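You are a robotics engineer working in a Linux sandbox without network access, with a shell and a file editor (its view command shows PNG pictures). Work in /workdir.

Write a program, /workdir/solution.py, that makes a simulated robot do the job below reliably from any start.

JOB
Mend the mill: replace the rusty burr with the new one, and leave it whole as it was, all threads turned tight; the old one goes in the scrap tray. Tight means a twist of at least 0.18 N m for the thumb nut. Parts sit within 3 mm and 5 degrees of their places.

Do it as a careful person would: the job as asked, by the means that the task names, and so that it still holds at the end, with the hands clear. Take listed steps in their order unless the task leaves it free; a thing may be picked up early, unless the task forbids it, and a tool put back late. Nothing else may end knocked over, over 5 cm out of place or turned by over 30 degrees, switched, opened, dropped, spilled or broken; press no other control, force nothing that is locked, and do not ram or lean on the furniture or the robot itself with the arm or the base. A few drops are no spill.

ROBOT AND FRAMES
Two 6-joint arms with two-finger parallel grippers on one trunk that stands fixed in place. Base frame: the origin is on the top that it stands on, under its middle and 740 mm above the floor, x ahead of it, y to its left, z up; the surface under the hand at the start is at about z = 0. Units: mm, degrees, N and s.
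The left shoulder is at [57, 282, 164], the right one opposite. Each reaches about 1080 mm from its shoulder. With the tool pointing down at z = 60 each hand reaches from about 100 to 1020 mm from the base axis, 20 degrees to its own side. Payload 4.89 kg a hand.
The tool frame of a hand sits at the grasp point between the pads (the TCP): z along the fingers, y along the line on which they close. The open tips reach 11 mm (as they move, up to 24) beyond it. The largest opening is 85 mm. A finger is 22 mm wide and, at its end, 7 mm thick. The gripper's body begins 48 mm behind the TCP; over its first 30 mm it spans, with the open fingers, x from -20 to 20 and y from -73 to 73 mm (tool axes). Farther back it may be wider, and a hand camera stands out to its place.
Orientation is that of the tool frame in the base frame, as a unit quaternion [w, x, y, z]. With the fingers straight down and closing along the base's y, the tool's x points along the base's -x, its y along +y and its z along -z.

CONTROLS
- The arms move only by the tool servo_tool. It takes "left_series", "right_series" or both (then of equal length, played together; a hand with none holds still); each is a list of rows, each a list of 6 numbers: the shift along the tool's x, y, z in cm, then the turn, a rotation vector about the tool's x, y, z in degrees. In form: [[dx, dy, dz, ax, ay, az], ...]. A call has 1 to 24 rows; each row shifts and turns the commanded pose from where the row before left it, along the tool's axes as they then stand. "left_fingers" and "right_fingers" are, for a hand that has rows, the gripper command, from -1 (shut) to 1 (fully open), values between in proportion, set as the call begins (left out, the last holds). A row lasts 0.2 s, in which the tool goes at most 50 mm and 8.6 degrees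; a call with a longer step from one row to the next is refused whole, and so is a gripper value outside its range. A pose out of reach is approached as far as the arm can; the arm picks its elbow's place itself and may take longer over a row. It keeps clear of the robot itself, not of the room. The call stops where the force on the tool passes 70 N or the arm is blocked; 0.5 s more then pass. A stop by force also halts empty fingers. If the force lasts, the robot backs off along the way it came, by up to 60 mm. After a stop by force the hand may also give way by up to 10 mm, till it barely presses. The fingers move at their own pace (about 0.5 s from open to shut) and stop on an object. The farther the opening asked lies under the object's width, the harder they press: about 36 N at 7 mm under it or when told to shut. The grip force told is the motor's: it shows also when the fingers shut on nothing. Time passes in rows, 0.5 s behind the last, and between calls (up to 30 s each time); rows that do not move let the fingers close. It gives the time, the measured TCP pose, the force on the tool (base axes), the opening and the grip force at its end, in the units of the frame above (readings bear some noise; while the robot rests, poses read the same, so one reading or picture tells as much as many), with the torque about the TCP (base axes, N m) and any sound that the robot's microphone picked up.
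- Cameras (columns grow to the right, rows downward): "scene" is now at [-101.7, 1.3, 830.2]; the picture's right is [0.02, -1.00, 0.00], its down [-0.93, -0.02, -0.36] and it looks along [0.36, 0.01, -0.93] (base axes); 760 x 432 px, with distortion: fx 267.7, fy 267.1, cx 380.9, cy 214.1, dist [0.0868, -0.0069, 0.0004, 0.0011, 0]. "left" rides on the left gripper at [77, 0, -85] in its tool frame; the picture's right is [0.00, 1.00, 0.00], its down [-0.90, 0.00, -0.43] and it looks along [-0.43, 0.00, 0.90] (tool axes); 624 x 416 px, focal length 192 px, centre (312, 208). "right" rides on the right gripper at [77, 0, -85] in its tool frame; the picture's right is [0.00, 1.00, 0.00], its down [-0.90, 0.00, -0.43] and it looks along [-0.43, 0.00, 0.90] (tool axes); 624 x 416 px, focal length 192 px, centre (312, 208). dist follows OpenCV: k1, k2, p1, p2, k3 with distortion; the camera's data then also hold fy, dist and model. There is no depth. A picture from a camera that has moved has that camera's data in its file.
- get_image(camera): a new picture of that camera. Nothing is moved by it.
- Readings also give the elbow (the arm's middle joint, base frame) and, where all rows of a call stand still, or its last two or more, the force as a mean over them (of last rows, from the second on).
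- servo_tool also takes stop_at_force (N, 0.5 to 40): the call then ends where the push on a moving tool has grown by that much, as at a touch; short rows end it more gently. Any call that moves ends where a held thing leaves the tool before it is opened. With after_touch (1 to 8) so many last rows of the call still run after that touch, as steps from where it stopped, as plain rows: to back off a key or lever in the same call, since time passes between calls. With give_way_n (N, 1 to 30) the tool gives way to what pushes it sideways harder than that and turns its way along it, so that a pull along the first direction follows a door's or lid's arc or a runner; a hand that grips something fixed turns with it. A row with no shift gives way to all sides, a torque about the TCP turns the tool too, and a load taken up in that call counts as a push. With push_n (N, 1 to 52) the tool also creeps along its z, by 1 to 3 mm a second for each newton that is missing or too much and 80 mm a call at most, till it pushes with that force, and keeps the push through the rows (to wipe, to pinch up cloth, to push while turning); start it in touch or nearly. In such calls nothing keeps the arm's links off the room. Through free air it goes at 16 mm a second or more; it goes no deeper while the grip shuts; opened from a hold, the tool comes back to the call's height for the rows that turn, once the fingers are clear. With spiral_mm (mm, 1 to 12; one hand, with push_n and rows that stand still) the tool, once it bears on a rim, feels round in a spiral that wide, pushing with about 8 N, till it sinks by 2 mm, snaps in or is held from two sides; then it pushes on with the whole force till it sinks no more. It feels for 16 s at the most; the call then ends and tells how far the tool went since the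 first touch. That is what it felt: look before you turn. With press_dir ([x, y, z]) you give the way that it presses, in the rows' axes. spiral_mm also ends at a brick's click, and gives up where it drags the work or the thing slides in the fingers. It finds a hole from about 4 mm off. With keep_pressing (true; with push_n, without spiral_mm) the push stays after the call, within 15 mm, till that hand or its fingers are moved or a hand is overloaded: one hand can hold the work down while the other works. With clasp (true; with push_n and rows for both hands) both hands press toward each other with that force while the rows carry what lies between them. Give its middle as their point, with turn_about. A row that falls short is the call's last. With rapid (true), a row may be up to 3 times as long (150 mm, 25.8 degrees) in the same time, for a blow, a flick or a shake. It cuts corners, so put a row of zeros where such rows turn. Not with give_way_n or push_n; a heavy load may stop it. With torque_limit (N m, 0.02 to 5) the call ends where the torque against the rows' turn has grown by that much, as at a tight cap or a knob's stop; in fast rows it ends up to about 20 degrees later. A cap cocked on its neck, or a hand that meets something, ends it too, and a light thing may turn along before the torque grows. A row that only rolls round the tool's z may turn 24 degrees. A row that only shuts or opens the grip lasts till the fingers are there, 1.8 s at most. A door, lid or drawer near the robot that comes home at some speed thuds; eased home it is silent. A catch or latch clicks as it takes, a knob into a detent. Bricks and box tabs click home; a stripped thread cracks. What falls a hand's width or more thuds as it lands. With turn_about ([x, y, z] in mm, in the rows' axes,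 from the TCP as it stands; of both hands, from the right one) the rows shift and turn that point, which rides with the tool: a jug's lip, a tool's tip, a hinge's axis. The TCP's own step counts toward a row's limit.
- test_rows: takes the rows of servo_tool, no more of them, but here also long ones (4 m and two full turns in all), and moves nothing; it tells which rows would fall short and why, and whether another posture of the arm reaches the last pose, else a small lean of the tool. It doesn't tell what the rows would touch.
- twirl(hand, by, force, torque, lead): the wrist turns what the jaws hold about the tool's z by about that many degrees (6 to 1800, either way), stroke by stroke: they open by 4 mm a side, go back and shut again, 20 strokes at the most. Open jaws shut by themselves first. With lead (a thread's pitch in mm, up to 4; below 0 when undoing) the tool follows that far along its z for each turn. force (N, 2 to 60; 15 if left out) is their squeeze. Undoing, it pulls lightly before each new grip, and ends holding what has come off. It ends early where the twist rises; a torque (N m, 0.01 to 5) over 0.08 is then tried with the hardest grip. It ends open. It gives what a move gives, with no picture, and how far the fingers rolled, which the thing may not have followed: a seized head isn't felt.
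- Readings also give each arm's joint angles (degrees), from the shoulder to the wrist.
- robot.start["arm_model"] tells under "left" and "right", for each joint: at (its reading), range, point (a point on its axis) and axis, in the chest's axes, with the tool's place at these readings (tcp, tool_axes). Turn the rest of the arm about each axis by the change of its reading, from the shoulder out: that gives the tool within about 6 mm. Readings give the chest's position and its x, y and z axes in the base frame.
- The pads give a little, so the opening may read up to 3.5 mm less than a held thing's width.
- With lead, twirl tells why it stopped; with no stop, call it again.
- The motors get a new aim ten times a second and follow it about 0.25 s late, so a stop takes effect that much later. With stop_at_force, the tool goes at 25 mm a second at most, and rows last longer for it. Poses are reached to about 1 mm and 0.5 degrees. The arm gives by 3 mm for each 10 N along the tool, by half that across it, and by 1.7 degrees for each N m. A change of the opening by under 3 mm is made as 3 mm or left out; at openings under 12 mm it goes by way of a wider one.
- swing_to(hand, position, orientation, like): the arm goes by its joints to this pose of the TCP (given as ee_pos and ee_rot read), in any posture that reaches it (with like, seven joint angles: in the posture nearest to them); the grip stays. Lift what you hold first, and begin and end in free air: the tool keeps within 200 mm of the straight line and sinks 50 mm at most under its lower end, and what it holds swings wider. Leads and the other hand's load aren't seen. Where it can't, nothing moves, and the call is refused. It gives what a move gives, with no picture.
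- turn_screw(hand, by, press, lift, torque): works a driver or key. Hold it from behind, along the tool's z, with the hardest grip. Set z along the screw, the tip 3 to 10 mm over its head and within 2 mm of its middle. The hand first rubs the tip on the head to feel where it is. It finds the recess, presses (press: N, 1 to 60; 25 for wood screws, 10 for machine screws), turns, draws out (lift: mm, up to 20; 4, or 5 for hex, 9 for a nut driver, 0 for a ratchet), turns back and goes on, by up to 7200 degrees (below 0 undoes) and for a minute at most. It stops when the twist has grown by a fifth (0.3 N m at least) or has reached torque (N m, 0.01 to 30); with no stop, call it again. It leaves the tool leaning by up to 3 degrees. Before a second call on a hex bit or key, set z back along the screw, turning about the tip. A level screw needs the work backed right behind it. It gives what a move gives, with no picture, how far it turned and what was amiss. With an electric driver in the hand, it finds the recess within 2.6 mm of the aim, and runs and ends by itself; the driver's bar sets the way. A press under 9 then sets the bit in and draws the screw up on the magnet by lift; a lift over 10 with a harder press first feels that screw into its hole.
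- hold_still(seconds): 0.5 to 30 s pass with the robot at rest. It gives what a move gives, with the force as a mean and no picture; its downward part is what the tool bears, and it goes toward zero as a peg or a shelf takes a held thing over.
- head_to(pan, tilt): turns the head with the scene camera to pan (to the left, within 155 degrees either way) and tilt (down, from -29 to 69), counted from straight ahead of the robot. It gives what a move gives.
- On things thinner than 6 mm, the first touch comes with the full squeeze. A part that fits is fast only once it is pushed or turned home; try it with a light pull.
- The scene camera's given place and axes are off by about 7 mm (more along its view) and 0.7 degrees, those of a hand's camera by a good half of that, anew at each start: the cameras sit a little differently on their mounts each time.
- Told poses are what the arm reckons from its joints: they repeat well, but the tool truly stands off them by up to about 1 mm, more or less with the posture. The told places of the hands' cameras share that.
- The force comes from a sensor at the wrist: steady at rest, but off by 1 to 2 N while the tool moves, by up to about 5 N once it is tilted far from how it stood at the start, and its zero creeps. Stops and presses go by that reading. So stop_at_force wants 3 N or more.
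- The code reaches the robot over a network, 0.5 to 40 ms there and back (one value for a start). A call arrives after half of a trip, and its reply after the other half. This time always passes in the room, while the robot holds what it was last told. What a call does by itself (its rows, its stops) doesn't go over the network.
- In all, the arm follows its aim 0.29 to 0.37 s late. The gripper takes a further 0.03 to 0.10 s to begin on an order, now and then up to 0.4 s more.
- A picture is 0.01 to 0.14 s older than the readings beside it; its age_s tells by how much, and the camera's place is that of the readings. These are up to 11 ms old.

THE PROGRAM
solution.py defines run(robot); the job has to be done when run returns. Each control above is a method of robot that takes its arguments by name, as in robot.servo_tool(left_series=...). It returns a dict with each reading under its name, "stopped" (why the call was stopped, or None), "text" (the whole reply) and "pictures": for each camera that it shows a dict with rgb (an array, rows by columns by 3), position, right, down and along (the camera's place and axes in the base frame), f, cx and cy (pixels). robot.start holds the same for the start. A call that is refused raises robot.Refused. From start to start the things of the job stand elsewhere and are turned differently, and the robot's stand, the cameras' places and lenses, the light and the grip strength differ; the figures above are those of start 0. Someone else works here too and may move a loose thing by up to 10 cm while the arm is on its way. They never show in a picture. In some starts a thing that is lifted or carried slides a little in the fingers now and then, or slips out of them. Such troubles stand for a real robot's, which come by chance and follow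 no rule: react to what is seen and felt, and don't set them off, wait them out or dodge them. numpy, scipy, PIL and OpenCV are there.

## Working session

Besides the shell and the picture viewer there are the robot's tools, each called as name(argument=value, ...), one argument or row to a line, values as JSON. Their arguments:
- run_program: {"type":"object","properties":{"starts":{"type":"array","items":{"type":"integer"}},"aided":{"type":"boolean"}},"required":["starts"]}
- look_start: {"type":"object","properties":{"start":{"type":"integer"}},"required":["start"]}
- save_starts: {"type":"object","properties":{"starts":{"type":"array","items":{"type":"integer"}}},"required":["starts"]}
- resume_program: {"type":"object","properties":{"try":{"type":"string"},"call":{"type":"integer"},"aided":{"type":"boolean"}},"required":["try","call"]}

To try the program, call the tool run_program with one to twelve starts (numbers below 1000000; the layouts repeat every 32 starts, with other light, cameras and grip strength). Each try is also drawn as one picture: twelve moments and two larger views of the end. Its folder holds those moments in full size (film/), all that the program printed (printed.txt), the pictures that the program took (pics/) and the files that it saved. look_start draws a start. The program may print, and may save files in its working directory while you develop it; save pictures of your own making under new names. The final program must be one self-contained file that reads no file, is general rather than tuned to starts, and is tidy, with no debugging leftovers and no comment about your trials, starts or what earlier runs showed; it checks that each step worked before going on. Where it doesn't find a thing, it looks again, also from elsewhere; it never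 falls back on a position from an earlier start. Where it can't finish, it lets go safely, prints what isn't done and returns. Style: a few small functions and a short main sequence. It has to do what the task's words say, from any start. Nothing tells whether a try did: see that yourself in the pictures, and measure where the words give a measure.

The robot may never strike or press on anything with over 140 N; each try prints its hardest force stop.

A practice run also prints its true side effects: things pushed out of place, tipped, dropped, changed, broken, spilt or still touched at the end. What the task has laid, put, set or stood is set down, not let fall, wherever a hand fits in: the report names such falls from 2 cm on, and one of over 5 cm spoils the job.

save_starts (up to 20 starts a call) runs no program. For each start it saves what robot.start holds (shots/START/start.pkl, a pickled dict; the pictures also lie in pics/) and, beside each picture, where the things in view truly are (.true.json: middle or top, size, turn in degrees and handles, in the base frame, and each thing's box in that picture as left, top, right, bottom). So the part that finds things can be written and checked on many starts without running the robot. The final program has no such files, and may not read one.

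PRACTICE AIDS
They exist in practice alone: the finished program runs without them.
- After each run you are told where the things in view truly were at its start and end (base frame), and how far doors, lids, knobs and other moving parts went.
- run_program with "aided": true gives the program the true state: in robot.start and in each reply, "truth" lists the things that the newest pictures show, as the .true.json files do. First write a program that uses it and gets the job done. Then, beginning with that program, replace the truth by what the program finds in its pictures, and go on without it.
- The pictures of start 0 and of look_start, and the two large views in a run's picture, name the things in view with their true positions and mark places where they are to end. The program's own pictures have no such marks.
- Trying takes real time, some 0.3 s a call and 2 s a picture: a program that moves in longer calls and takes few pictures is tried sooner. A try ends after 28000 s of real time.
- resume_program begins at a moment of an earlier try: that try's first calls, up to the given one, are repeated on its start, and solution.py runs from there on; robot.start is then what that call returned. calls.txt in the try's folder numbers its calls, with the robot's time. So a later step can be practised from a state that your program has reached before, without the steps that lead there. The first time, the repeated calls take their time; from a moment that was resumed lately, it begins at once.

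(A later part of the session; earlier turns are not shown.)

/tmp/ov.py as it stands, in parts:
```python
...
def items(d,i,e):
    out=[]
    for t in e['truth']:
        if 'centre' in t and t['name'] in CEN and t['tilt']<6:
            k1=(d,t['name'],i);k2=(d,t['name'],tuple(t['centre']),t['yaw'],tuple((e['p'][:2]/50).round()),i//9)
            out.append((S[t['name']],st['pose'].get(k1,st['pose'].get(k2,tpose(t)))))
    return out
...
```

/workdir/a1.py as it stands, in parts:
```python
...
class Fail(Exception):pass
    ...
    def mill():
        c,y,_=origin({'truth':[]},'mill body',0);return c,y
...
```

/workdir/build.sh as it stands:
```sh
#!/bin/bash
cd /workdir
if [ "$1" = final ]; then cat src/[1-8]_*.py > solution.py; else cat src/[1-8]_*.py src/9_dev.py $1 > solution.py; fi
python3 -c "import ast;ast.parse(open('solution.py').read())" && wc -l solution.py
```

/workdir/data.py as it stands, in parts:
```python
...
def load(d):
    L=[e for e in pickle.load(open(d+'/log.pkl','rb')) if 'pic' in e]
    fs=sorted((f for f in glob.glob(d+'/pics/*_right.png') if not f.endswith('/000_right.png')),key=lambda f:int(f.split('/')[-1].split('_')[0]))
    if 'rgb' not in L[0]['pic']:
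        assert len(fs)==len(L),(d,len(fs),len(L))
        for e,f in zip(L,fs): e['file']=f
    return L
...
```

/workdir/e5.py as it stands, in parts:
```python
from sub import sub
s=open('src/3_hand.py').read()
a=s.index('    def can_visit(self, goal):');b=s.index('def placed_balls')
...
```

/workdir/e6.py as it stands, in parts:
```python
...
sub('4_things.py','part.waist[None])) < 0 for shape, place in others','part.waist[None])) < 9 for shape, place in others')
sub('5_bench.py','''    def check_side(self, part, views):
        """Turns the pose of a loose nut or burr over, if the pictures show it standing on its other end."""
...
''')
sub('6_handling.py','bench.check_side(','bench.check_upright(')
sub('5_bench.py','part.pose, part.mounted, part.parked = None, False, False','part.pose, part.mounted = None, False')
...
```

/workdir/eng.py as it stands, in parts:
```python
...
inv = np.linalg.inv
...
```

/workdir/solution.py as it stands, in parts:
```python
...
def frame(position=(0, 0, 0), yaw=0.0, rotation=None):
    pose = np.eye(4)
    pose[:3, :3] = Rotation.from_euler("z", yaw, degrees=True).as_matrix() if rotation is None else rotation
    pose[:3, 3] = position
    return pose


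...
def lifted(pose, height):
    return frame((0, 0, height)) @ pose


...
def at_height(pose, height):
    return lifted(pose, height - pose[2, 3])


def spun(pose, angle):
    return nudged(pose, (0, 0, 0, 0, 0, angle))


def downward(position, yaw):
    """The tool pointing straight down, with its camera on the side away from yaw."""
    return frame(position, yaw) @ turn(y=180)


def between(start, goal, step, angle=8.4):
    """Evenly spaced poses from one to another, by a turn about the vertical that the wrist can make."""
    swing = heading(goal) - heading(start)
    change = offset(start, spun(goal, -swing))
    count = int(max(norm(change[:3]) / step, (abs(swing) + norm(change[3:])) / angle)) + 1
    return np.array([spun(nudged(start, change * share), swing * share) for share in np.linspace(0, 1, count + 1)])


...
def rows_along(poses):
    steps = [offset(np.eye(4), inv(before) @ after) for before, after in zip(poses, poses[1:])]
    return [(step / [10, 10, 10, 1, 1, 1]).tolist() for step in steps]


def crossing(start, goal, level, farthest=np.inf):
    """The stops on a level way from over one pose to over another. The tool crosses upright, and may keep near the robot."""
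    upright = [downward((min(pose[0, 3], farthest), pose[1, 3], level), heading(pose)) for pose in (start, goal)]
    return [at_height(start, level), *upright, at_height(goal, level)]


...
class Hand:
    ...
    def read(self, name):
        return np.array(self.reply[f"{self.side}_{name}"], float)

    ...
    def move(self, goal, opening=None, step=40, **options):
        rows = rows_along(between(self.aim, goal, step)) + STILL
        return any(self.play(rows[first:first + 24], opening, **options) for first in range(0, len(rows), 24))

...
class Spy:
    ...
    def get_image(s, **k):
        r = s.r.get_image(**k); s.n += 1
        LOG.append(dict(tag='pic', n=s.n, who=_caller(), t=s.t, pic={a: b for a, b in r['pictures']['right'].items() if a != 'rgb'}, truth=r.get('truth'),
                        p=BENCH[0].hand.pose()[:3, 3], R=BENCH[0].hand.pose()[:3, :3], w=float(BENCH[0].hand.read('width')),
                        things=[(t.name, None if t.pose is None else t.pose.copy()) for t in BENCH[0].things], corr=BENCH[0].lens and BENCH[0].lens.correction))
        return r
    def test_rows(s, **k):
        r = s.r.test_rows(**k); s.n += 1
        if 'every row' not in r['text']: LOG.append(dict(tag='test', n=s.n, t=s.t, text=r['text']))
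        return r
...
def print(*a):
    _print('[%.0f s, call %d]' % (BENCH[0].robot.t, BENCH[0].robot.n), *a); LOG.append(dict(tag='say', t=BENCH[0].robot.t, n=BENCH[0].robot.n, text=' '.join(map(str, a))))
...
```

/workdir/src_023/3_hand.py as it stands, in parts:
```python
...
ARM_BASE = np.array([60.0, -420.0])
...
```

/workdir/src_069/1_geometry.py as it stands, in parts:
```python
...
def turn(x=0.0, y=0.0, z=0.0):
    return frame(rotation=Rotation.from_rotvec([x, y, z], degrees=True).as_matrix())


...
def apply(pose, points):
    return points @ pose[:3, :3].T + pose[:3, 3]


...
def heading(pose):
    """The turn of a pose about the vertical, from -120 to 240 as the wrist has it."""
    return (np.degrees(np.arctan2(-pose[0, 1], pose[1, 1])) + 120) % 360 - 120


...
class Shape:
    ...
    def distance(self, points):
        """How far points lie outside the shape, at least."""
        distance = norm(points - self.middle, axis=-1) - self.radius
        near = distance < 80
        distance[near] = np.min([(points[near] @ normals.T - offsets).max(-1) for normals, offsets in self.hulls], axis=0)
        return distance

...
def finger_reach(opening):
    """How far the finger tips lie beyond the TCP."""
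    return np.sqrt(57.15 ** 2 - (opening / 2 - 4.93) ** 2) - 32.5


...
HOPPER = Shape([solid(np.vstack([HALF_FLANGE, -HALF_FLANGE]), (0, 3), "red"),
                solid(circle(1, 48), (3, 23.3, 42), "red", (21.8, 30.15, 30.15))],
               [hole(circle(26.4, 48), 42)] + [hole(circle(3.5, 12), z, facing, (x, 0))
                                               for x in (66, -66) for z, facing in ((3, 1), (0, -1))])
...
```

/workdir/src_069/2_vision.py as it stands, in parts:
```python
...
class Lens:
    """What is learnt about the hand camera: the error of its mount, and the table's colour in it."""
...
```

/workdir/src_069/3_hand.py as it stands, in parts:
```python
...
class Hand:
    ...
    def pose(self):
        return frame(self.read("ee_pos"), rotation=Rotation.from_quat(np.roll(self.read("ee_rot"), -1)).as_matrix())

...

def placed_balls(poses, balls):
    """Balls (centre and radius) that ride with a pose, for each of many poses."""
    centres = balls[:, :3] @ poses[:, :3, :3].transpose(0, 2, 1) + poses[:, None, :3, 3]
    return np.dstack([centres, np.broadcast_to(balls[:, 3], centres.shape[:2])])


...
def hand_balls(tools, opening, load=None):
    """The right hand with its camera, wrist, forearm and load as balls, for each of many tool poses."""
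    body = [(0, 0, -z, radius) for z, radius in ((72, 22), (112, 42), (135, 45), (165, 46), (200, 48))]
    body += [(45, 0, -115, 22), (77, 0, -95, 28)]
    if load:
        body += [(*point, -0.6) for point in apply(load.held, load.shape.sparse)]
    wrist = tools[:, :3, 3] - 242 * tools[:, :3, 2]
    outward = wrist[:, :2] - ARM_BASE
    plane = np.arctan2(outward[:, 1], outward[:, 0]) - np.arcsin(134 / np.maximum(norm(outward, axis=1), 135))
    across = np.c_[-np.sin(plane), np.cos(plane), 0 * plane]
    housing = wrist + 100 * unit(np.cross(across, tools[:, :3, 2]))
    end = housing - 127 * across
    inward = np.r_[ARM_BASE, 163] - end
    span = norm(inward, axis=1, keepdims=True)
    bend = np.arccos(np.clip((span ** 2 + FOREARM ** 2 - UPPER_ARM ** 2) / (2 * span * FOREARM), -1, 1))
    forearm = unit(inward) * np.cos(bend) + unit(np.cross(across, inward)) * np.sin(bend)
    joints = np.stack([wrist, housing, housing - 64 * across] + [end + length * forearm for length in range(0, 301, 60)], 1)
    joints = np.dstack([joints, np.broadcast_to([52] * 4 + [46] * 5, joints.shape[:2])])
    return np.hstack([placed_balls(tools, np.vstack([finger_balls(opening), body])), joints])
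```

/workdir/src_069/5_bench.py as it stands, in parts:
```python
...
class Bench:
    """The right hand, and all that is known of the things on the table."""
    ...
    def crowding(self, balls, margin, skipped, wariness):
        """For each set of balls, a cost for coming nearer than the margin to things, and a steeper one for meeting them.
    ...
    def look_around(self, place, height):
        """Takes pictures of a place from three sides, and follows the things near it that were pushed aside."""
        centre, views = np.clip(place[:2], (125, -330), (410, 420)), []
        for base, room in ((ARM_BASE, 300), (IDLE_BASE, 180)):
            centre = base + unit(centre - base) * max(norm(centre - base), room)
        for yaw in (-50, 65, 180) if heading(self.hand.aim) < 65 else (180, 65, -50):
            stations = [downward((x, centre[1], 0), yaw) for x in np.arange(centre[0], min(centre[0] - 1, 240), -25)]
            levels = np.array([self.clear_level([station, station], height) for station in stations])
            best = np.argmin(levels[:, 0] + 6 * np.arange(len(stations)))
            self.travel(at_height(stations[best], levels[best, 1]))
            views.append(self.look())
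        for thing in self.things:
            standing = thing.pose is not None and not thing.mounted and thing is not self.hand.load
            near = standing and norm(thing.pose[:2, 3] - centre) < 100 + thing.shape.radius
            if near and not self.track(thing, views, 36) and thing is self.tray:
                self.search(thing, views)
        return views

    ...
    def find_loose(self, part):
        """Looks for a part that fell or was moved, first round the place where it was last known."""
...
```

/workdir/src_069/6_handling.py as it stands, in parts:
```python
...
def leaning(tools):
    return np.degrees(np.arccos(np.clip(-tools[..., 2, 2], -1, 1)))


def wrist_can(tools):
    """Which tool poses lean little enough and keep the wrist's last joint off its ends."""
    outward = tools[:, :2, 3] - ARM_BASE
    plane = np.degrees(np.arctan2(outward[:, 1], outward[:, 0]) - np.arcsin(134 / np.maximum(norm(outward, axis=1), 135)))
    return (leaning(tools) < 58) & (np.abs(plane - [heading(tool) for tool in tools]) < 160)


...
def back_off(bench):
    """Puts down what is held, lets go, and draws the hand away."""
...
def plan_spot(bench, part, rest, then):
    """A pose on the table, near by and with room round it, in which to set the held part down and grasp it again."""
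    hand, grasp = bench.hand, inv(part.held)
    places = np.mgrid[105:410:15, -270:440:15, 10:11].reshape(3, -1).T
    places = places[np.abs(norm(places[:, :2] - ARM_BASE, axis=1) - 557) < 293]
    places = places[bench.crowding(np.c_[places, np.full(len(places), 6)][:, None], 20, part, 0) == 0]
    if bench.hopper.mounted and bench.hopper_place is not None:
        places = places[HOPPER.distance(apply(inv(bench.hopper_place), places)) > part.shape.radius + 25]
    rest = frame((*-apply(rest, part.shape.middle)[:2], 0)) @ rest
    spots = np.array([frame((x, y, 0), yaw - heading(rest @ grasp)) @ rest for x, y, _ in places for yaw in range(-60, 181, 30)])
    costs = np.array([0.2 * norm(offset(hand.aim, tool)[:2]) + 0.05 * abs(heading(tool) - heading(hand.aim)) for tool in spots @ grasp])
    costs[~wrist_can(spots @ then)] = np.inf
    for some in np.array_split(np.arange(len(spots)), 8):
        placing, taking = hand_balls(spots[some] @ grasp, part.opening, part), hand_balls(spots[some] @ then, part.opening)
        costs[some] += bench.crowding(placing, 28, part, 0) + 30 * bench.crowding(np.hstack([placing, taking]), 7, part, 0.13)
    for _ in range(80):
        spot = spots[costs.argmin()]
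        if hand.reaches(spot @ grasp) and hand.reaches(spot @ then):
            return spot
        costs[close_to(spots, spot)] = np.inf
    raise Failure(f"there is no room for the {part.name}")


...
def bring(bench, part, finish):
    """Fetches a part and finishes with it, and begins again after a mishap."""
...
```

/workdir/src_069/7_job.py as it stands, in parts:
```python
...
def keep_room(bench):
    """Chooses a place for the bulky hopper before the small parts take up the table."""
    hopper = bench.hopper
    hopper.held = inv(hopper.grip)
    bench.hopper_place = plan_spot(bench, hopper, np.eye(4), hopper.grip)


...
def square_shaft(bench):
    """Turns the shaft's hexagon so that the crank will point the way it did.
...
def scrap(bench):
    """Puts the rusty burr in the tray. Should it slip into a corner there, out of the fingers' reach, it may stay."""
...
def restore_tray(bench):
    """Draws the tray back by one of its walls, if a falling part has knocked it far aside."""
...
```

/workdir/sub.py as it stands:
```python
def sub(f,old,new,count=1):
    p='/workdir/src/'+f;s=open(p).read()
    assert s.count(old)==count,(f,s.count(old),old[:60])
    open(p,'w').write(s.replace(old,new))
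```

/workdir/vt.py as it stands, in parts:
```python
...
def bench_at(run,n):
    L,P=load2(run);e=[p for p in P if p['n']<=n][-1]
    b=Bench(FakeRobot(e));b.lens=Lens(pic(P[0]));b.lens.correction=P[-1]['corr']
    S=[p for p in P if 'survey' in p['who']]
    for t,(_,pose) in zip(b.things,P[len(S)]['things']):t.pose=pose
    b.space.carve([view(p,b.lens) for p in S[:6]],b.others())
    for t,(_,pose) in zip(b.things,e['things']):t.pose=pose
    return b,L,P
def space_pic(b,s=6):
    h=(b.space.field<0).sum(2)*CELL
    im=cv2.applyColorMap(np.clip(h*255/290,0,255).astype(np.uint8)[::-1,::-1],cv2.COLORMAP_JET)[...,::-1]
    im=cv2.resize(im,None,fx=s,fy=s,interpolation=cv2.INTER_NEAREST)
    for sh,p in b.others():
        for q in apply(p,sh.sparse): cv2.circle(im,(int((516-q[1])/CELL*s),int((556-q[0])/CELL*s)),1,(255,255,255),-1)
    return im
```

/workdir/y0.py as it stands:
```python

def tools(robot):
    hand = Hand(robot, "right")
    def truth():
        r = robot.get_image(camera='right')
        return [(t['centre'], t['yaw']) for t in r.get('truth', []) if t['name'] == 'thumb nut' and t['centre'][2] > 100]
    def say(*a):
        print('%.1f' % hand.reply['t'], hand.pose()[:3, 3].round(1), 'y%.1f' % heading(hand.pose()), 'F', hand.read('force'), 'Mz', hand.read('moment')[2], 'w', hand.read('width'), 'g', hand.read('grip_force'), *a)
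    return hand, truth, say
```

```bash
cd /workdir; cat > y6.py <<'E'

def run(robot):
    hand, truth, say = tools(robot)
    say('start', hand.read('joint angles'), hand.read('elbow'))
    def test(stops, steps):
        rows = sum((rows_along(between(*leg, 45)) for leg in zip([hand.aim, *stops], stops, steps)), [])
        return robot.test_rows(right_series=rows)['text'][:330]
    print('up', test([at_height(hand.aim, 220)], [300]))
    print('up fine', test([at_height(hand.aim, 220)], [20]))
    for yaw in (0, 60, 90, 120):
        goal = downward((361, -271, 29), yaw)
        back, level = goal @ frame((0, 0, -55)), 220
        stops = [*crossing(hand.aim, back, level), back, goal, lifted(goal, 20), at_height(goal, level)]
        print(yaw, test(stops, (300, 300, 200, 300, 70, 30, 30, 100)))
E
cat src/[1-8]_*.py y0.py y6.py > solution.py
```

```text
(no output)
```

resume_program(
  try="070_start245",
  call=272,
)

```text
start 245: the program ran to its end; ended at 481 s after 6 calls; force stops 0; side effects: none; picture: runs/072_start245/film.png
truly, at the start (base frame, mm): mill body middle [140.0, 88.0, 58.0], turned -77.0 degrees; new burr middle [197.0, -124.0, 31.0], turned -109.0 degrees; cone shaft middle [140.0, 88.0, 113.0], turned -77.0 degrees; red hopper middle [140.0, 88.0, 121.0], turned -77.0 degrees; mill crank middle [148.0, 50.0, 164.0], turned -77.0 degrees; thumb nut middle [125.0, 152.0, 114.0], turned -77.0 degrees; thumb nut middle [155.0, 24.0, 114.0], turned -77.0 degrees; rusty burr middle [140.0, 88.0, 89.0], turned -77.0 degrees; scrap tray top [216.0, 309.0, 4.0], turned -90.0 degrees; leaflet middle [387.0, -12.0, 133.0], turned -91.0 degrees; scrap tray middle [216.0, 309.0, 14.0], turned -90.0 degrees
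truly, at the end (base frame, mm): mill body middle [139.0, 88.0, 58.0], turned -77.0 degrees; new burr middle [197.0, -124.0, 31.0], turned -109.0 degrees; cone shaft middle [139.0, 88.0, 113.0], turned -77.0 degrees; red hopper middle [139.0, 88.0, 121.0], turned -77.0 degrees; mill crank middle [106.0, -104.0, 18.0], turned -90.0 degrees; thumb nut middle [361.0, -271.0, 10.0], turned -168.0 degrees; thumb nut middle [271.0, -255.0, 10.0], turned -103.0 degrees; rusty burr middle [139.0, 88.0, 89.0], turned -77.0 degrees; scrap tray top [216.0, 309.0, 4.0], turned -90.0 degrees; hinge pin middle [282.0, -387.0, 21.0], turned -90.0 degrees; pin rest middle [285.0, -415.0, 11.0], turned -90.0 degrees; maple block middle [197.0, -124.0, 10.0], turned -109.0 degrees; hinge pin middle [282.0, -443.0, 21.0], turned -90.0 degrees; red knob middle [197.0, -460.0, 18.0], turned 90.0 degrees; tall upright middle [300.0, -535.0, 55.0], turned -90.0 degrees; leaflet middle [393.0, -13.0, 133.0], turned -90.0 degrees
481.2 [ 284.9 -268.    93. ] y180.2 F [ 0.  -0.8  0.3] Mz -0.01 w 85.2 g 0.0 start [   4.7  -27.7    0.   149.3  121.6   90.2 -175.5] [-137.  -429.   540.1]
up right hand would fall short: row 1 (row 1: joint 6 at its end (1 is at the shoulder); short by 21.0 mm and 1.0 degrees; no clear posture reaches the last pose from here; it does with the tool turned by [15.0, 0.0, 0.0] degrees about the base axes)
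up fine right hand would fall short: row 5 (row 5: joint 6 at its end (1 is at the shoulder); short by 9.0 mm and 1.0 degrees; no clear posture reaches the last pose from here; it does with the tool turned by [15.0, 0.0, 0.0] degrees about the base axes)
0 right hand would fall short: row 1, 2 (row 1: joint 6 at its end (1 is at the shoulder); short by 21.0 mm and 1.0 degrees; another posture of the arm reaches the last pose)
60 right hand would fall short: row 1, 2 (row 1: joint 6 at its end (1 is at the shoulder); short by 21.0 mm and 1.0 degrees; another posture of the arm reaches the last pose)
90 right hand would fall short: row 1, 2 (row 1: joint 6 at its end (1 is at the shoulder); short by 21.0 mm and 1.0 degrees; another posture of the arm reaches the last pose)
120 right hand would fall short: row 1, 2 (row 1: joint 6 at its end (1 is at the shoulder); short by 21.0 mm and 1.0 degrees; another posture of the arm reaches the last pose)
```

```bash
cd /workdir; python3 - <<'E'
import pickle,glob
s=pickle.load(open(sorted(glob.glob('shots/*/start.pkl'))[0],'rb'))
m=s['arm_model']['right']
print(m if not isinstance(m,dict) else {k:(v if k!='joints' else [(j['at'],j['range']) for j in v]) for k,v in m.items()})
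E
cat > y6.py <<'E'

def run(robot):
    hand, truth, say = tools(robot)
    def test(stops, steps):
        rows = sum((rows_along(between(*leg, 45)) for leg in zip([hand.aim, *stops], stops, steps)), [])
        return robot.test_rows(right_series=rows)['text'][:250]
    for d in (-10, -20, -40, -90):
        a = spun(hand.aim, d)
        print(d, test([a, at_height(a, 220)], [300, 300]))
    for z in (130, 160, 190, 220, 260, 300):
        hand.move(at_height(hand.aim, z))
        say(hand.read('joint angles'), hand.read('elbow'), [l[:200] for l in hand.reply['text'].split('\n') if not l.startswith(('t:', 'left_', 'right_', 'chest', 'head pan'))])
E
cat src/[1-8]_*.py y0.py y6.py > solution.py
```

```text
{'at': [36.01, 2.66, 0.0, 75.16, 77.82, 90.01, 36.02], 'range': [[-170.0, 170.0], [-95.0, 112.0], [0.0, 0.0], [2.0, 164.0], [-66.0, 273.0], [-170.0, 170.0], [-175.0, 175.0]], 'point': [[60.0, -420.0, 0.0], [-21.1, -308.4, 0.0], [-21.1, -308.4, 0.0], [71.9, -402.7, 424.6], [381.8, -177.4, 507.3], [307.1, -74.7, 507.3], [388.0, -15.9, 407.3]], 'axis': [[0.0, 0.0, 1.0], [-0.588, 0.8089, 0.0], [0.0, 0.0, 0.0], [-0.588, 0.8089, 0.0], [0.588, -0.8089, 0.0], [-0.8089, -0.588, 0.0], [0.0001, -0.0001, -1.0]], 'slides': [False, False, False, False, False, False, False], 'tcp': [388.0, -15.9, 265.2], 'tool_axes': [[-1.0, 0.0001, -0.0001], [0.0001, 1.0, -0.0001], [0.0001, -0.0001, -1.0]]}
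```

resume_program(
  try="070_start245",
  call=272,
)

```text
start 245: the program ran to its end; ended at 488 s after 10 calls; force stops 0; side effects: none; picture: runs/073_start245/film.png
truly, at the start (base frame, mm): mill body middle [140.0, 88.0, 58.0], turned -77.0 degrees; new burr middle [197.0, -124.0, 31.0], turned -109.0 degrees; cone shaft middle [140.0, 88.0, 113.0], turned -77.0 degrees; red hopper middle [140.0, 88.0, 121.0], turned -77.0 degrees; mill crank middle [148.0, 50.0, 164.0], turned -77.0 degrees; thumb nut middle [125.0, 152.0, 114.0], turned -77.0 degrees; thumb nut middle [155.0, 24.0, 114.0], turned -77.0 degrees; rusty burr middle [140.0, 88.0, 89.0], turned -77.0 degrees; scrap tray top [216.0, 309.0, 4.0], turned -90.0 degrees; leaflet middle [387.0, -12.0, 133.0], turned -91.0 degrees; scrap tray middle [216.0, 309.0, 14.0], turned -90.0 degrees
truly, at the end (base frame, mm): mill body middle [139.0, 88.0, 58.0], turned -77.0 degrees; new burr middle [197.0, -124.0, 31.0], turned -109.0 degrees; cone shaft middle [139.0, 88.0, 113.0], turned -77.0 degrees; red hopper middle [139.0, 88.0, 121.0], turned -77.0 degrees; mill crank middle [106.0, -104.0, 18.0], turned -90.0 degrees; thumb nut middle [361.0, -271.0, 10.0], turned -168.0 degrees; thumb nut middle [271.0, -255.0, 10.0], turned -103.0 degrees; rusty burr middle [139.0, 88.0, 89.0], turned -77.0 degrees; scrap tray top [216.0, 309.0, 4.0], turned -90.0 degrees; hinge pin middle [282.0, -387.0, 21.0], turned -90.0 degrees; pin rest middle [285.0, -415.0, 11.0], turned -90.0 degrees; hinge pin middle [282.0, -443.0, 21.0], turned -90.0 degrees; maple block middle [197.0, -124.0, 10.0], turned -109.0 degrees; leaflet middle [393.0, -13.0, 133.0], turned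 -90.0 degrees; red knob middle [197.0, -460.0, 18.0], turned 90.0 degrees; tall upright middle [300.0, -535.0, 55.0], turned -90.0 degrees
-10 every row is in reach
-20 every row is in reach
-40 every row is in reach
-90 every row is in reach
482.4 [ 284.7 -268.2  129.4] y180.2 F [ 0.4  0.2 -0.3] Mz -0.02 w 85.2 g 0.0 [   4.6  -31.9    0.   144.9  113.1   90.2 -175.5] [-163.9 -430.9  525. ] ["right joints allow a turn about the tool's z of: [350.0, 0.0]"]
483.6 [ 284.8 -268.   159.9] y180.2 F [ 0.3  0.  -0.6] Mz -0.01 w 85.2 g 0.1 [   4.6  -34.2    0.   141.1  106.9   90.2 -175.5] [-179.  -431.9  514.9] ["right joints allow a turn about the tool's z of: [350.0, 0.0]"]
484.8 [ 284.4 -268.   189.7] y180.2 F [ 0.3 -0.4 -0.7] Mz -0.02 w 85.2 g 0.1 [   4.6  -35.8    0.   137.1  101.4   90.2 -175.5] [-188.2 -433.   509.1] ["right joints allow a turn about the tool's z of: [350.0, 0.0]"]
485.6 [ 284.6 -269.   209.6] y180.2 F [ 0.2 -0.1 -0.1] Mz -0.01 w 85.2 g 0.1 [   4.4  -36.5    0.   134.5   98.    90.2 -175.8] [-193.  -431.8  506. ] ['right hand out of reach, approached as far as the arm can: row 1 (row 1: joint 6 at its end (1 is at the shoulder); short by 10.0 mm and 1.0 degrees)', "right joints allow a turn about the tool's z of: [350.0, 0.0]"]
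486.8 [ 284.8 -268.9  260.3] y180.2 F [ 0.6 -0.3 -0.4] Mz -0.02 w 85.2 g 0.1 [   4.4  -37.1    0.   127.2   90.1   90.2 -175.8] [-196.1 -433.   502.8] ["right joints allow a turn about the tool's z of: [350.0, 0.0]"]
487.9 [ 284.4 -268.7  300.2] y180.2 F [ 0.  -0.3  0. ] Mz -0.01 w 85.2 g 0.0 [   4.4  -36.8    0.   121.2   84.5   90.2 -175.7] [-194.1 -433.   504. ] ["right joints allow a turn about the tool's z of: [350.0, 0.0]"]
```

```bash
cd /workdir; python3 - <<'E'
from sub import sub
sub('3_hand.py', '''def placed_balls(poses, balls):''', '''def arm_plane(places):
    """The turn of the arm's first joint that brings the wrist over these places."""
    outward = places[..., :2] - ARM_BASE
    return np.degrees(np.arctan2(outward[..., 1], outward[..., 0]) - np.arcsin(134 / np.maximum(norm(outward, axis=-1), 135)))


def placed_balls(poses, balls):''')
sub('3_hand.py', '''    outward = wrist[:, :2] - ARM_BASE
    plane = np.arctan2(outward[:, 1], outward[:, 0]) - np.arcsin(134 / np.maximum(norm(outward, axis=1), 135))
''', '''    plane = np.radians(arm_plane(wrist))
''')
sub('6_handling.py', '''    outward = tools[:, :2, 3] - ARM_BASE
    plane = np.degrees(np.arctan2(outward[:, 1], outward[:, 0]) - np.arcsin(134 / np.maximum(norm(outward, axis=1), 135)))
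    return (leaning(tools) < 58) & (np.abs(plane - [heading(tool) for tool in tools]) < 160)''', '''    return (leaning(tools) < 58) & (np.abs(arm_plane(tools[:, :3, 3]) - [heading(tool) for tool in tools]) < 160)''')
sub('5_bench.py', '''        for yaw in (-50, 65, 180) if heading(self.hand.aim) < 65 else (180, 65, -50):
''', '''        yaws = np.array([-115, 0, 115]) + min(arm_plane(centre) + 40, 65)
        for yaw in yaws if heading(self.hand.aim) < yaws[1] else yaws[::-1]:
''')
sub('6_handling.py', '''    costs[~wrist_can(spots @ then)] = np.inf
''', '''    costs[~(wrist_can(spots @ grasp) & wrist_can(spots @ then))] = np.inf
''')
E
cat > g4.py <<'E'
from vt import *
b,L,P=bench_at('runs/071_start245',160)
print([(t.name,t.pose[:3,3].round()) for t in b.things])
from PIL import Image
Image.fromarray(space_pic(b,8)).save('g4.png')
for p in [(361,-271),(345,-270),(330,-270),(315,-270)]:
  for yaw in (0,90):
    T=downward((*p,29),yaw);balls=hand_balls(T[None],42)
    un=balls[...,3]-b.space.distance(balls[...,:3])
    print(p,yaw,'unsure max',un.max().round(1),balls[0,un.argmax()].round(),'cost',(30*b.crowding(balls,7,b.nuts[1],0.13)).round())
print([t for t in P[3]['truth'] if t['name']=='leaflet'])
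E
python3 g4.py; cat sim.py | head -60
```

```text
[('mill', array([138.,  86.,   0.])), ('shaft', array([138.,  86.,   0.])), ('scrap tray', array([214., 308.,  -0.])), ('block', array([ 197., -125.,    0.])), ('crank', array([106., -67.,   0.])), ('hopper', array([138.,  87., 100.])), ('thumb nut', array([ 267., -255.,   -0.])), ('thumb nut', array([254., -29.,   0.])), ('rusty burr', array([138.,  86.,  78.])), ('new burr', array([ 196., -125.,   20.]))]
(361, -271) 0 unsure max 28.8 [ 361. -211.  104.   16.] cost [13206.]
(361, -271) 90 unsure max -1.1 [ 361. -271.  164.   45.] cost [1806.]
(345, -270) 0 unsure max 23.8 [ 345. -210.  104.   16.] cost [10736.]
(345, -270) 90 unsure max -6.4 [ 345. -270.  141.   42.] cost [960.]
(330, -270) 0 unsure max 19.1 [ 330. -216.   88.   15.] cost [8577.]
(330, -270) 90 unsure max -13.1 [ 330. -270.  141.   42.] cost [312.]
(315, -270) 0 unsure max 11.6 [ 315. -210.  104.   16.] cost [5438.]
(315, -270) 90 unsure max -15.1 [ 315. -347.  124.   28.] cost [187.]
[{'name': 'leaflet', 'centre': [387.0, -12.0, 133.0], 'size': [420.0, 193.0, 265.0], 'yaw': -91.0, 'tilt': 0, 'foot_top_z': [0.0, 265.0]}]
"""Kinematic dry run of all carrying, scored against the true leaflet and other true things."""
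from vt import *
import os
class Kin:
    Refused=RuntimeError
    def __init__(s,b): s.b=b;s.P=b.hand.pose();s.w=85.;s.rec=[];s.tag=''
    def test_rows(s,**k): return {'text':'every row'}
    def servo_tool(s,right_series,right_fingers=None,**o):
        if right_fingers is not None: s.w=max((right_fingers+1)*42.5,s.floor)
        for r in right_series:
            N=s.P@frame(10*np.array(r[:3]))@turn(*r[3:])
            for T in between(s.P,N,10)[1:]: s.rec.append((s.tag,hand_balls(T[None],s.w,s.b.hand.load)[0],s.b.others(s.b.hand.load,*s.skip)))
            s.P=N
        return {'right_ee_pos':s.P[:3,3],'right_ee_rot':np.roll(Rotation.from_matrix(s.P[:3,:3]).as_quat(),1),'right_width':s.w,'right_force':[0,0,0],'stopped':None,'text':''}
def truth_shapes(P):
    seen={}
    for p in P[:6]:
        for t in p['truth']:
            if t['name'] not in SH and 'centre' in t: seen[t['name'],tuple(t['centre'])]=t
    out=[]
    for t in seen.values():
        a,b,h=t['size'];z0,z1=t['foot_top_z']
        if t['name']=='leaflet': rings=np.array([np.c_[box(a/2,b/2),[0]*4],np.c_[box(a/2,1),[h]*4]]);sh=Shape([(rings,'iron')],spacing=50)
        elif t['tilt']>45: sh=Shape([solid(box(h/2,b/2),(z0,z1))],spacing=50)
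        else: sh=Shape([solid(box(a/2,b/2),(z0,z1))],spacing=50)
        out.append((t['name'],sh,frame((*t['centre'][:2],0),t['yaw'])))
    return out
def dry(run):
    L,P=load2(run);S=[p for p in P if 'survey' in p['who']]
    b,_,_=bench_at(run,P[len(S)]['n']);k=Kin(b);b.robot=b.hand.robot=k;k.floor=0;k.skip=();h=b.hand;spots=[]
    def get(part,mounted):
        part.mounted=mounted;g=plan_grasp(b,part);k.tag='to '+part.name;T=part.pose@g.pose
        b.travel(T@frame((0,0,-45)),part.opening);k.skip=(part,);h.move(T);k.floor=part.width;h.grip(0);part.held=inv(g.pose);k.tag='with '+part.name;lift_off(b,part);k.skip=()
        return g
    def put(part,goal):
        b.travel(lifted(goal,18));h.move(goal);k.floor=0;k.skip=(part,);release(b,part);k.skip=();part.parked=True
    b.hopper.mounted=True;keep_room(b);spots.append('r(%d,%d)'%tuple(b.hopper_place[:2,3].round()))
    for part in (b.crank,*b.nuts,b.hopper):
        get(part,True);sp=choose(b,part) if 'choose' in globals() else plan_spot(b,part,np.eye(4),inv(part.held));goal=sp@inv(part.held);B=hand_balls(goal[None],part.opening,part)[0];sure=(np.min([sh.distance(apply(inv(p),B[:,:3])) for sh,p in b.others(part)],0)-B[:,3]).min();put(part,goal)
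        n=len(k.rec)-8;B=k.rec[n][1]
        spots.append('%s(%d,%d,y%d)%d'%(part.name[0],*goal[:2,3].round(),round(heading(goal)),sure))
    get(b.rusty,True);height=-b.rusty.shape.lowest(downward((0,0,0),0)@b.rusty.held)
    goal,=roomiest(b,[[lifted(b.tray.pose,4)@downward((0,0,height),y)] for y in range(0,360,90)],64,b.rusty);put(b.rusty,goal)
    for part in (b.new,b.hopper,*b.nuts,b.crank):
        g=get(part,False)
        if g.rest is not None: spots.append('REGRIP '+part.name)
        goal=seat_pose(b,part)@inv(part.held);b.travel(lifted(goal,max(172-part.seat[2,3],25)));h.move(goal);k.floor=0;release(b,part)
    T=truth_shapes(P);worst={'z':[int(max(B[0,2] for tag,B,_ in k.rec if tag=='with '+n)+11) for n in ('crank','thumb nut','hopper','new burr')]}
    for tag,B,oth in k.rec:
        for name,sh,p in T:
            d=sh.distance(apply(inv(p),B[:,:3]))-B[:,3];key='leaf' if name=='leaflet' else 'other'
            if d.min()<worst.get(key,(99,))[0]: worst[key]=(round(d.min()),tag,int(d.argmin()))+((B[d.argmin()].round().tolist(),round((b.space.distance(B[:,:3])-B[:,3])[d.argmin()]),p[:2,3].tolist(),round(heading(p))) if os.environ.get('V') else ())
    return spots,worst
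if __name__=='__main__':
    runs={}
    for r in sorted(glob.glob('runs/029_start2[38]')+glob.glob('runs/02[357]_start*')+glob.glob('runs/03[158]_start*')):
        if os.path.exists(r+'/log.pkl'): runs[int(r.split('start')[1])%32]=r
    sel=[runs[n] for n in sorted(runs)[int(sys.argv[1])::2]] if sys.argv[1] in '01' else ['runs/'+a for a in sys.argv[1:]]
    for r in sel:
        t=time.time()
```

View /workdir/g4.png

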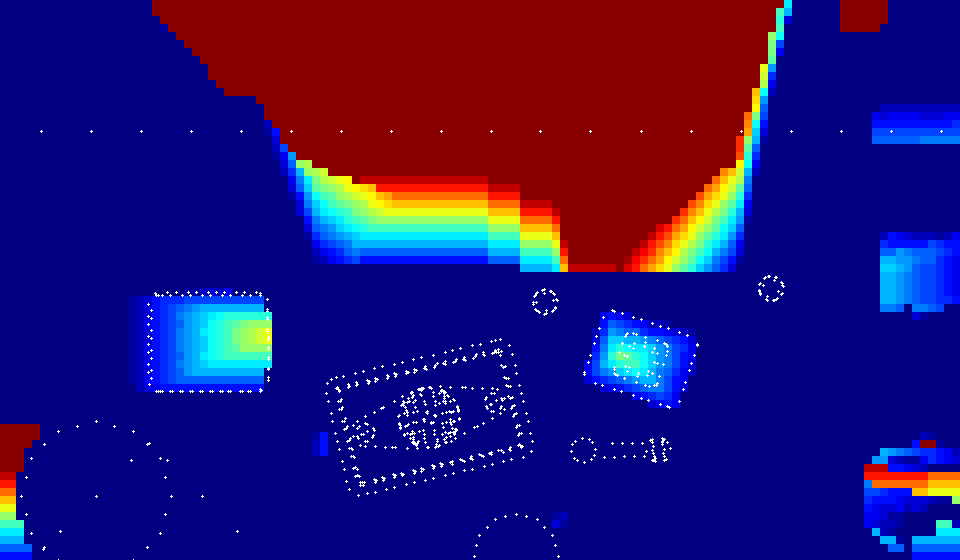

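```bash
cd /workdir; sed -i "s/S=\[p for p in P if 'survey' in p\['who'\]\]/S=[p for p in P if 'survey' in p['who'] or 'find_mill' in p['who']]/" vt.py sim.py; cat > g4.py <<'E'
from vt import *
b,L,P=bench_at('runs/071_start245',160)
print([(p['n'],p['who']) for p in P[:8]])
from PIL import Image
Image.fromarray(space_pic(b,8)).save('g4.png')
for p in [(361,-271),(345,-270),(330,-270),(315,-270)]:
  for yaw in (0,90):
    T=downward((*p,29),yaw);balls=hand_balls(T[None],42)
    un=balls[...,3]-b.space.distance(balls[...,:3])
    print(p,yaw,'unsure max',un.max().round(1),balls[0,un.argmax()].round(),'cost',(30*b.crowding(balls,7,b.nuts[1],0.13)).round())
E
python3 g4.py; sed -n 60,80p sim.py
```

```text
[(6, 'look<find_mill<survey'), (8, 'look<find_mill<survey'), (10, 'look<measure_mill<find_mill'), (12, 'look<measure_mill<find_mill'), (14, 'look<measure_mill<find_mill'), (16, 'look<measure_mill<find_mill'), (22, 'look<approach<fetch'), (26, 'look<take<fetch')]
(361, -271) 0 unsure max 28.8 [ 361. -211.  104.   16.] cost [13206.]
(361, -271) 90 unsure max -1.1 [ 361. -271.  164.   45.] cost [1806.]
(345, -270) 0 unsure max 23.8 [ 345. -210.  104.   16.] cost [10736.]
(345, -270) 90 unsure max -6.4 [ 345. -270.  141.   42.] cost [960.]
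(330, -270) 0 unsure max 19.1 [ 330. -216.   88.   15.] cost [8577.]
(330, -270) 90 unsure max -13.1 [ 330. -270.  141.   42.] cost [312.]
(315, -270) 0 unsure max 8.3 [ 315. -210.  104.   16.] cost [4352.]
(315, -270) 90 unsure max -15.1 [ 315. -347.  124.   28.] cost [187.]
        t=time.time()
        try: s,w=dry(r);print(int(r.split('start')[1])%32,r[5:],*s,w,'%.0fs'%(time.time()-t),flush=True)
        except Failure as e: print(r,'FAIL',e,flush=True)
```

View /workdir/g4.png

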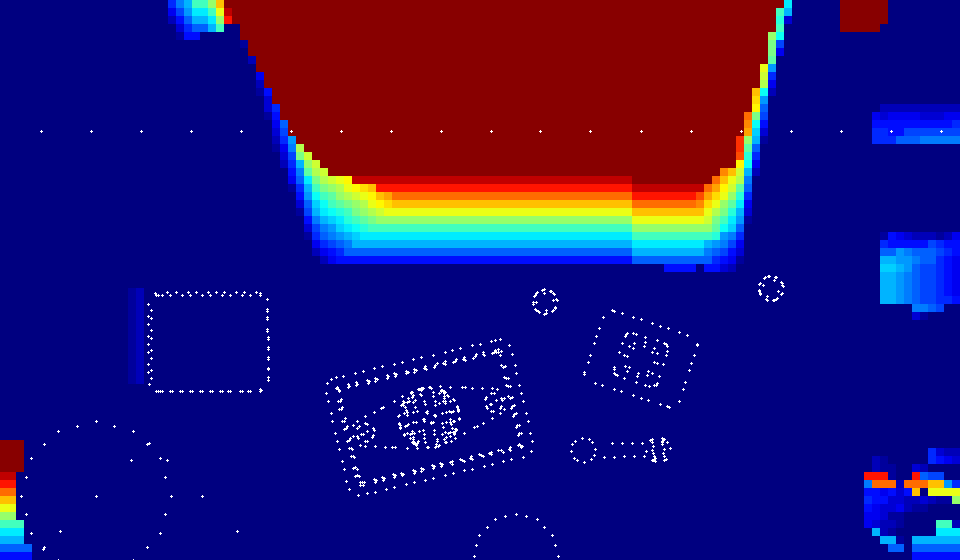

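```bash
cd /workdir; cat > y6.py <<'E'

def run(robot):
    hand, truth, say = tools(robot)
    def ex(): return [l[:200] for l in hand.reply['text'].split('\n') if not l.startswith(('t:', 'left_', 'right_', 'chest', 'head pan'))]
    say(hand.read('joint angles'), 'lean', leaning(hand.pose()), ex())
    hand.move(hand.aim @ frame((0, 0, -30)))
    say()
    hand.move(hand.aim @ frame((0, 0, 45)), step=5, stop_at_force=8)
    say(hand.read('moment'), ex())
    robot.get_image(camera='right'); robot.get_image(camera='scene')
E
cat src/[1-8]_*.py y0.py y6.py > solution.py
```

```text
(no output)
```

resume_program(
  try="070_start245",
  call=242,
)

```text
start 245: the program ran to its end; ended at 441 s after 4 calls; force stops 0; side effects: none; picture: runs/074_start245/film.png
truly, at the start (base frame, mm): mill body middle [140.0, 88.0, 58.0], turned -77.0 degrees; new burr middle [197.0, -124.0, 31.0], turned -109.0 degrees; cone shaft middle [140.0, 88.0, 113.0], turned -77.0 degrees; red hopper middle [140.0, 88.0, 121.0], turned -77.0 degrees; mill crank middle [148.0, 50.0, 164.0], turned -77.0 degrees; thumb nut middle [125.0, 152.0, 114.0], turned -77.0 degrees; thumb nut middle [155.0, 24.0, 114.0], turned -77.0 degrees; rusty burr middle [140.0, 88.0, 89.0], turned -77.0 degrees; scrap tray top [216.0, 309.0, 4.0], turned -90.0 degrees; leaflet middle [387.0, -12.0, 133.0], turned -91.0 degrees; scrap tray middle [216.0, 309.0, 14.0], turned -90.0 degrees
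truly, at the end (base frame, mm): mill body middle [139.0, 88.0, 58.0], turned -77.0 degrees; new burr middle [197.0, -124.0, 31.0], turned -109.0 degrees; cone shaft middle [139.0, 88.0, 113.0], turned -77.0 degrees; red hopper middle [139.0, 88.0, 121.0], turned -77.0 degrees; mill crank middle [106.0, -104.0, 18.0], turned -90.0 degrees; thumb nut middle [361.0, -271.0, 10.0], turned -168.0 degrees; thumb nut middle [271.0, -255.0, 10.0], turned -103.0 degrees; rusty burr middle [139.0, 88.0, 89.0], turned -77.0 degrees; scrap tray top [216.0, 309.0, 4.0], turned -90.0 degrees; hinge pin middle [282.0, -387.0, 21.0], turned -90.0 degrees; pin rest middle [285.0, -415.0, 11.0], turned -90.0 degrees; hinge pin middle [282.0, -443.0, 21.0], turned -90.0 degrees; maple block middle [197.0, -124.0, 10.0], turned -109.0 degrees; press lever middle [425.0, -491.0, 19.0], turned -90.0 degrees; red knob middle [197.0, -460.0, 18.0], turned 90.0 degrees; leaflet middle [396.0, -13.0, 133.0], turned -89.0 degrees
437.6 [ 360.  -270.1   62.3] y90.9 F [ 0.2 -0.1 -0.4] Mz -0.02 w 42.4 g 0.0 [  3.1  -9.1   0.  144.6 135.5  90.1 -87.8] lean 0.1619618661969017 ["right joints allow a turn about the tool's z of: [260.0, -80.0]", "stopped in row 3 (right hand): the force on the tool changed by as much as was asked; the commanded pose now lies on the row's line, as far along as the tool got"]
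438.6 [ 360.  -270.1   91.8] y91.0 F [ 0.4 -0.3 -0.2] Mz -0.01 w 42.4 g 0.0
441.4 [ 360.  -270.8   49.8] y91.1 F [0.5 0.2 0.1] Mz -0.01 w 42.4 g 0.1 [ 0.    0.06 -0.01] ["right joints allow a turn about the tool's z of: [260.0, -80.0]", "stopped in row 11 (right hand): the force on the tool changed by as much as was asked; the commanded pose now lies on the row's line, as far along as the tool got"]
```

```bash
cd /workdir; diff -r src src_069; cat > g5.py <<'E'
from vt import *
b,L,P=bench_at('runs/071_start245',160)
b.crank.pose=frame((106,-66,0),-90);b.nuts[0].pose=frame((271,-255,0));part=b.nuts[1]
for t in (b.hopper,b.rusty,b.shaft): t.mounted=True
b.hand.aim=downward((270,-150,60),120)
b2,_,_=bench_at('runs/071_start245',22);b2.hopper.mounted=True;keep_room(b2);b.hopper_place=b2.hopper_place;print('hopper place',b.hopper_place[:2,3])
for lean in (45,-45,35,-35):
    tool=frame(part.waist)@turn(y=180+lean)@frame((0,0,8-finger_reach(25.6)))
    part.held=inv(tool);grasp=tool;then=turn(z=-180)@part.grip;rest=np.eye(4)
    places = np.mgrid[105:410:15, -270:440:15, 10:11].reshape(3, -1).T
    places = places[np.abs(norm(places[:, :2] - ARM_BASE, axis=1) - 557) < 293]
    places = places[b.crowding(np.c_[places, np.full(len(places), 6)][:, None], 20, part, 0) == 0]
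    places = places[HOPPER.distance(apply(inv(b.hopper_place), places)) > part.shape.radius + 25]
    spots = np.array([frame((x, y, 0), yaw - heading(rest @ grasp)) @ rest for x, y, _ in places for yaw in range(-60, 181, 30)])
    pl,tk=hand_balls(spots@grasp,42,part),hand_balls(spots@then,42)
    c0,c1,c2=b.crowding(pl,28,part,0),30*b.crowding(pl,7,part,.13),30*b.crowding(tk,7,part,.13)
    c=c0+30*b.crowding(np.hstack([pl,tk]),7,part,.13);c[~(wrist_can(spots@grasp)&wrist_can(spots@then))]=np.inf
    print('lean',lean,'camera z',apply(tool,np.array([77,0,-85.]))[2].round(),len(places))
    for i in np.argsort(c)[:5]: print('  ',spots[i][:2,3],'yaw %.0f then %.0f'%(heading(spots[i]@grasp),heading(spots[i]@then)),np.round([c[i],c0[i],c1[i],c2[i]]))
E
python3 g5.py
```

```text
diff -r src/3_hand.py src_069/3_hand.py
123,128d122
< def arm_plane(places):
<     """The turn of the arm's first joint that brings the wrist over these places."""
<     outward = places[..., :2] - ARM_BASE
<     return np.degrees(np.arctan2(outward[..., 1], outward[..., 0]) - np.arcsin(134 / np.maximum(norm(outward, axis=-1), 135)))
< 
< 
150c144,145
<     plane = np.radians(arm_plane(wrist))
---
>     outward = wrist[:, :2] - ARM_BASE
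>     plane = np.arctan2(outward[:, 1], outward[:, 0]) - np.arcsin(134 / np.maximum(norm(outward, axis=1), 135))
diff -r src/5_bench.py src_069/5_bench.py
79,80c79
<         yaws = np.array([-115, 0, 115]) + min(arm_plane(centre) + 40, 65)
<         for yaw in yaws if heading(self.hand.aim) < yaws[1] else yaws[::-1]:
---
>         for yaw in (-50, 65, 180) if heading(self.hand.aim) < 65 else (180, 65, -50):
diff -r src/6_handling.py src_069/6_handling.py
16c16,18
<     return (leaning(tools) < 58) & (np.abs(arm_plane(tools[:, :3, 3]) - [heading(tool) for tool in tools]) < 160)
---
>     outward = tools[:, :2, 3] - ARM_BASE
>     plane = np.degrees(np.arctan2(outward[:, 1], outward[:, 0]) - np.arcsin(134 / np.maximum(norm(outward, axis=1), 135)))
>     return (leaning(tools) < 58) & (np.abs(plane - [heading(tool) for tool in tools]) < 160)
184c186
<     costs[~(wrist_can(spots @ grasp) & wrist_can(spots @ then))] = np.inf
---
>     costs[~wrist_can(spots @ then)] = np.inf
hopper place [105. 255.]
lean 45 camera z 139.0 148
   [ 240. -225.] yaw 150 then 150 [408. 209.  27. 175.]
   [ 225. -210.] yaw 120 then 120 [705. 286. 125. 294.]
   [ 240. -210.] yaw 150 then 150 [793. 211. 398. 187.]
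   [240. 195.] yaw 90 then 90 [834. 153. 324. 357.]
   [225. 210.] yaw 90 then 90 [906. 236. 670.   0.]
lean -45 camera z 30.0 148
   [ 225. -210.] yaw 120 then 120 [1726.  184. 1541.  294.]
   [ 360. -270.] yaw 90 then 90 [1978.   44.  319. 1935.]
   [ 345. -270.] yaw 90 then 90 [2026.   50. 1971.  960.]
   [255. -30.] yaw 30 then 30 [2159.  331. 1331.  742.]
   [ 375. -270.] yaw 90 then 90 [2667.   66.  659. 2601.]
lean 35 camera z 140.0 148
   [225. 210.] yaw 90 then 90 [234. 175.  58.   0.]
   [ 240. -210.] yaw 150 then 150 [333. 145.  41. 187.]
   [240. 195.] yaw 90 then 90 [484. 105. 379. 357.]
   [ 225. -210.] yaw 120 then 120 [486. 192.   0. 294.]
   [240. 210.] yaw 90 then 90 [603. 174.  45. 400.]
lean -35 camera z 52.0 148
   [ 240. -210.] yaw -30 then -30 [525. 171. 207. 187.]
   [ 240. -225.] yaw -30 then -30 [708. 183. 525. 175.]
   [240. -45.] yaw 30 then 30 [756. 288. 145. 322.]
   [240. 195.] yaw -60 then -60 [772. 198. 159. 415.]
   [210. -45.] yaw 60 then 60 [925. 362. 464.  99.]
```

```bash
cd /workdir; cat > g6.py <<'E'
from vt import *
b,L,P=bench_at('runs/071_start245',22)
b.hopper.mounted=True;keep_room(b)
seat=b.crank.seat@turn(z=heading(b.crank.pose)-heading(b.mill.pose))
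pickle.dump(dict(table=b.lens.table,corr=b.lens.correction,field=b.space.field,poses=[t.pose for t in b.things],hp=b.hopper_place,seat=seat),open('state245.pkl','wb'))
E
python3 g6.py; cat > y7.py <<'E'

def _run(robot):
    st = pickle.load(open('/workdir/state245.pkl', 'rb'))
    bench = Bench(robot)
    bench.lens = Lens.__new__(Lens); bench.lens.table, bench.lens.correction = st['table'], st['corr']
    bench.space.field, bench.hopper_place, bench.crank.seat = st['field'], st['hp'], st['seat']
    for t, p in zip(bench.things, st['poses']): t.pose = p
    for t in (bench.hopper, bench.rusty, bench.shaft): t.mounted = True
    bench.crank.pose = frame((105.5, -66.5, 0), -90); bench.crank.parked = True
    bench.nuts[0].pose = frame((270.5, -255, 0)); bench.nuts[0].parked = True
    nut = bench.nuts[1]; nut.pose = frame((360, -270.5, 0)); nut.parked = True
    bench.missed.append(downward((360, -270.5, 29), 91))
    back_off(bench); bench.find_loose(nut)
    bring(bench, nut, park); print('nut parked', nut.pose[:3, 3])
    bring(bench, bench.hopper, park); scrap(bench)
    for part in (bench.new, bench.hopper, *bench.nuts): bring(bench, part, fit_part)
    square_shaft(bench); bring(bench, bench.crank, fit_crank); restore_tray(bench)
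    print('done'); bench.hand.move(at_height(bench.hand.aim, 300))
E
./build.sh y7.py
```

```text
1602 solution.py
```

resume_program(
  try="070_start245",
  call=242,
  aided=true,
)

```text
start 245: the program ran to its end; ended at 956 s after 323 calls; force stops 0; side effects: none; picture: runs/075_start245/film.png
truly, at the start (base frame, mm): mill body middle [140.0, 88.0, 58.0], turned -77.0 degrees; new burr middle [197.0, -124.0, 31.0], turned -109.0 degrees; cone shaft middle [140.0, 88.0, 113.0], turned -77.0 degrees; red hopper middle [140.0, 88.0, 121.0], turned -77.0 degrees; mill crank middle [148.0, 50.0, 164.0], turned -77.0 degrees; thumb nut middle [125.0, 152.0, 114.0], turned -77.0 degrees; thumb nut middle [155.0, 24.0, 114.0], turned -77.0 degrees; rusty burr middle [140.0, 88.0, 89.0], turned -77.0 degrees; scrap tray top [216.0, 309.0, 4.0], turned -90.0 degrees; leaflet middle [387.0, -12.0, 133.0], turned -91.0 degrees; scrap tray middle [216.0, 309.0, 14.0], turned -90.0 degrees
truly, at the end (base frame, mm): mill body middle [139.0, 87.0, 58.0], turned -77.0 degrees; new burr middle [139.0, 88.0, 89.0], turned 13.0 degrees; cone shaft middle [139.0, 88.0, 113.0], turned -77.0 degrees; red hopper middle [139.0, 88.0, 121.0], turned -77.0 degrees; mill crank middle [148.0, 50.0, 164.0], turned -77.0 degrees; thumb nut middle [124.0, 152.0, 114.0], turned -140.0 degrees; thumb nut middle [154.0, 23.0, 114.0], turned -78.0 degrees; rusty burr middle [204.0, 308.0, 15.0], turned 1.0 degrees; scrap tray top [216.0, 309.0, 4.0], turned -90.0 degrees; leaflet middle [396.0, -7.0, 133.0], turned -89.0 degrees; maple block middle [197.0, -123.0, 10.0], turned -109.0 degrees; scrap tray middle [216.0, 309.0, 14.0], turned -90.0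 degrees
[518 s, call 52] nut parked [ 2.53628943e+02 -3.08800795e+01  6.15417830e-05]
[954 s, call 322] done
```

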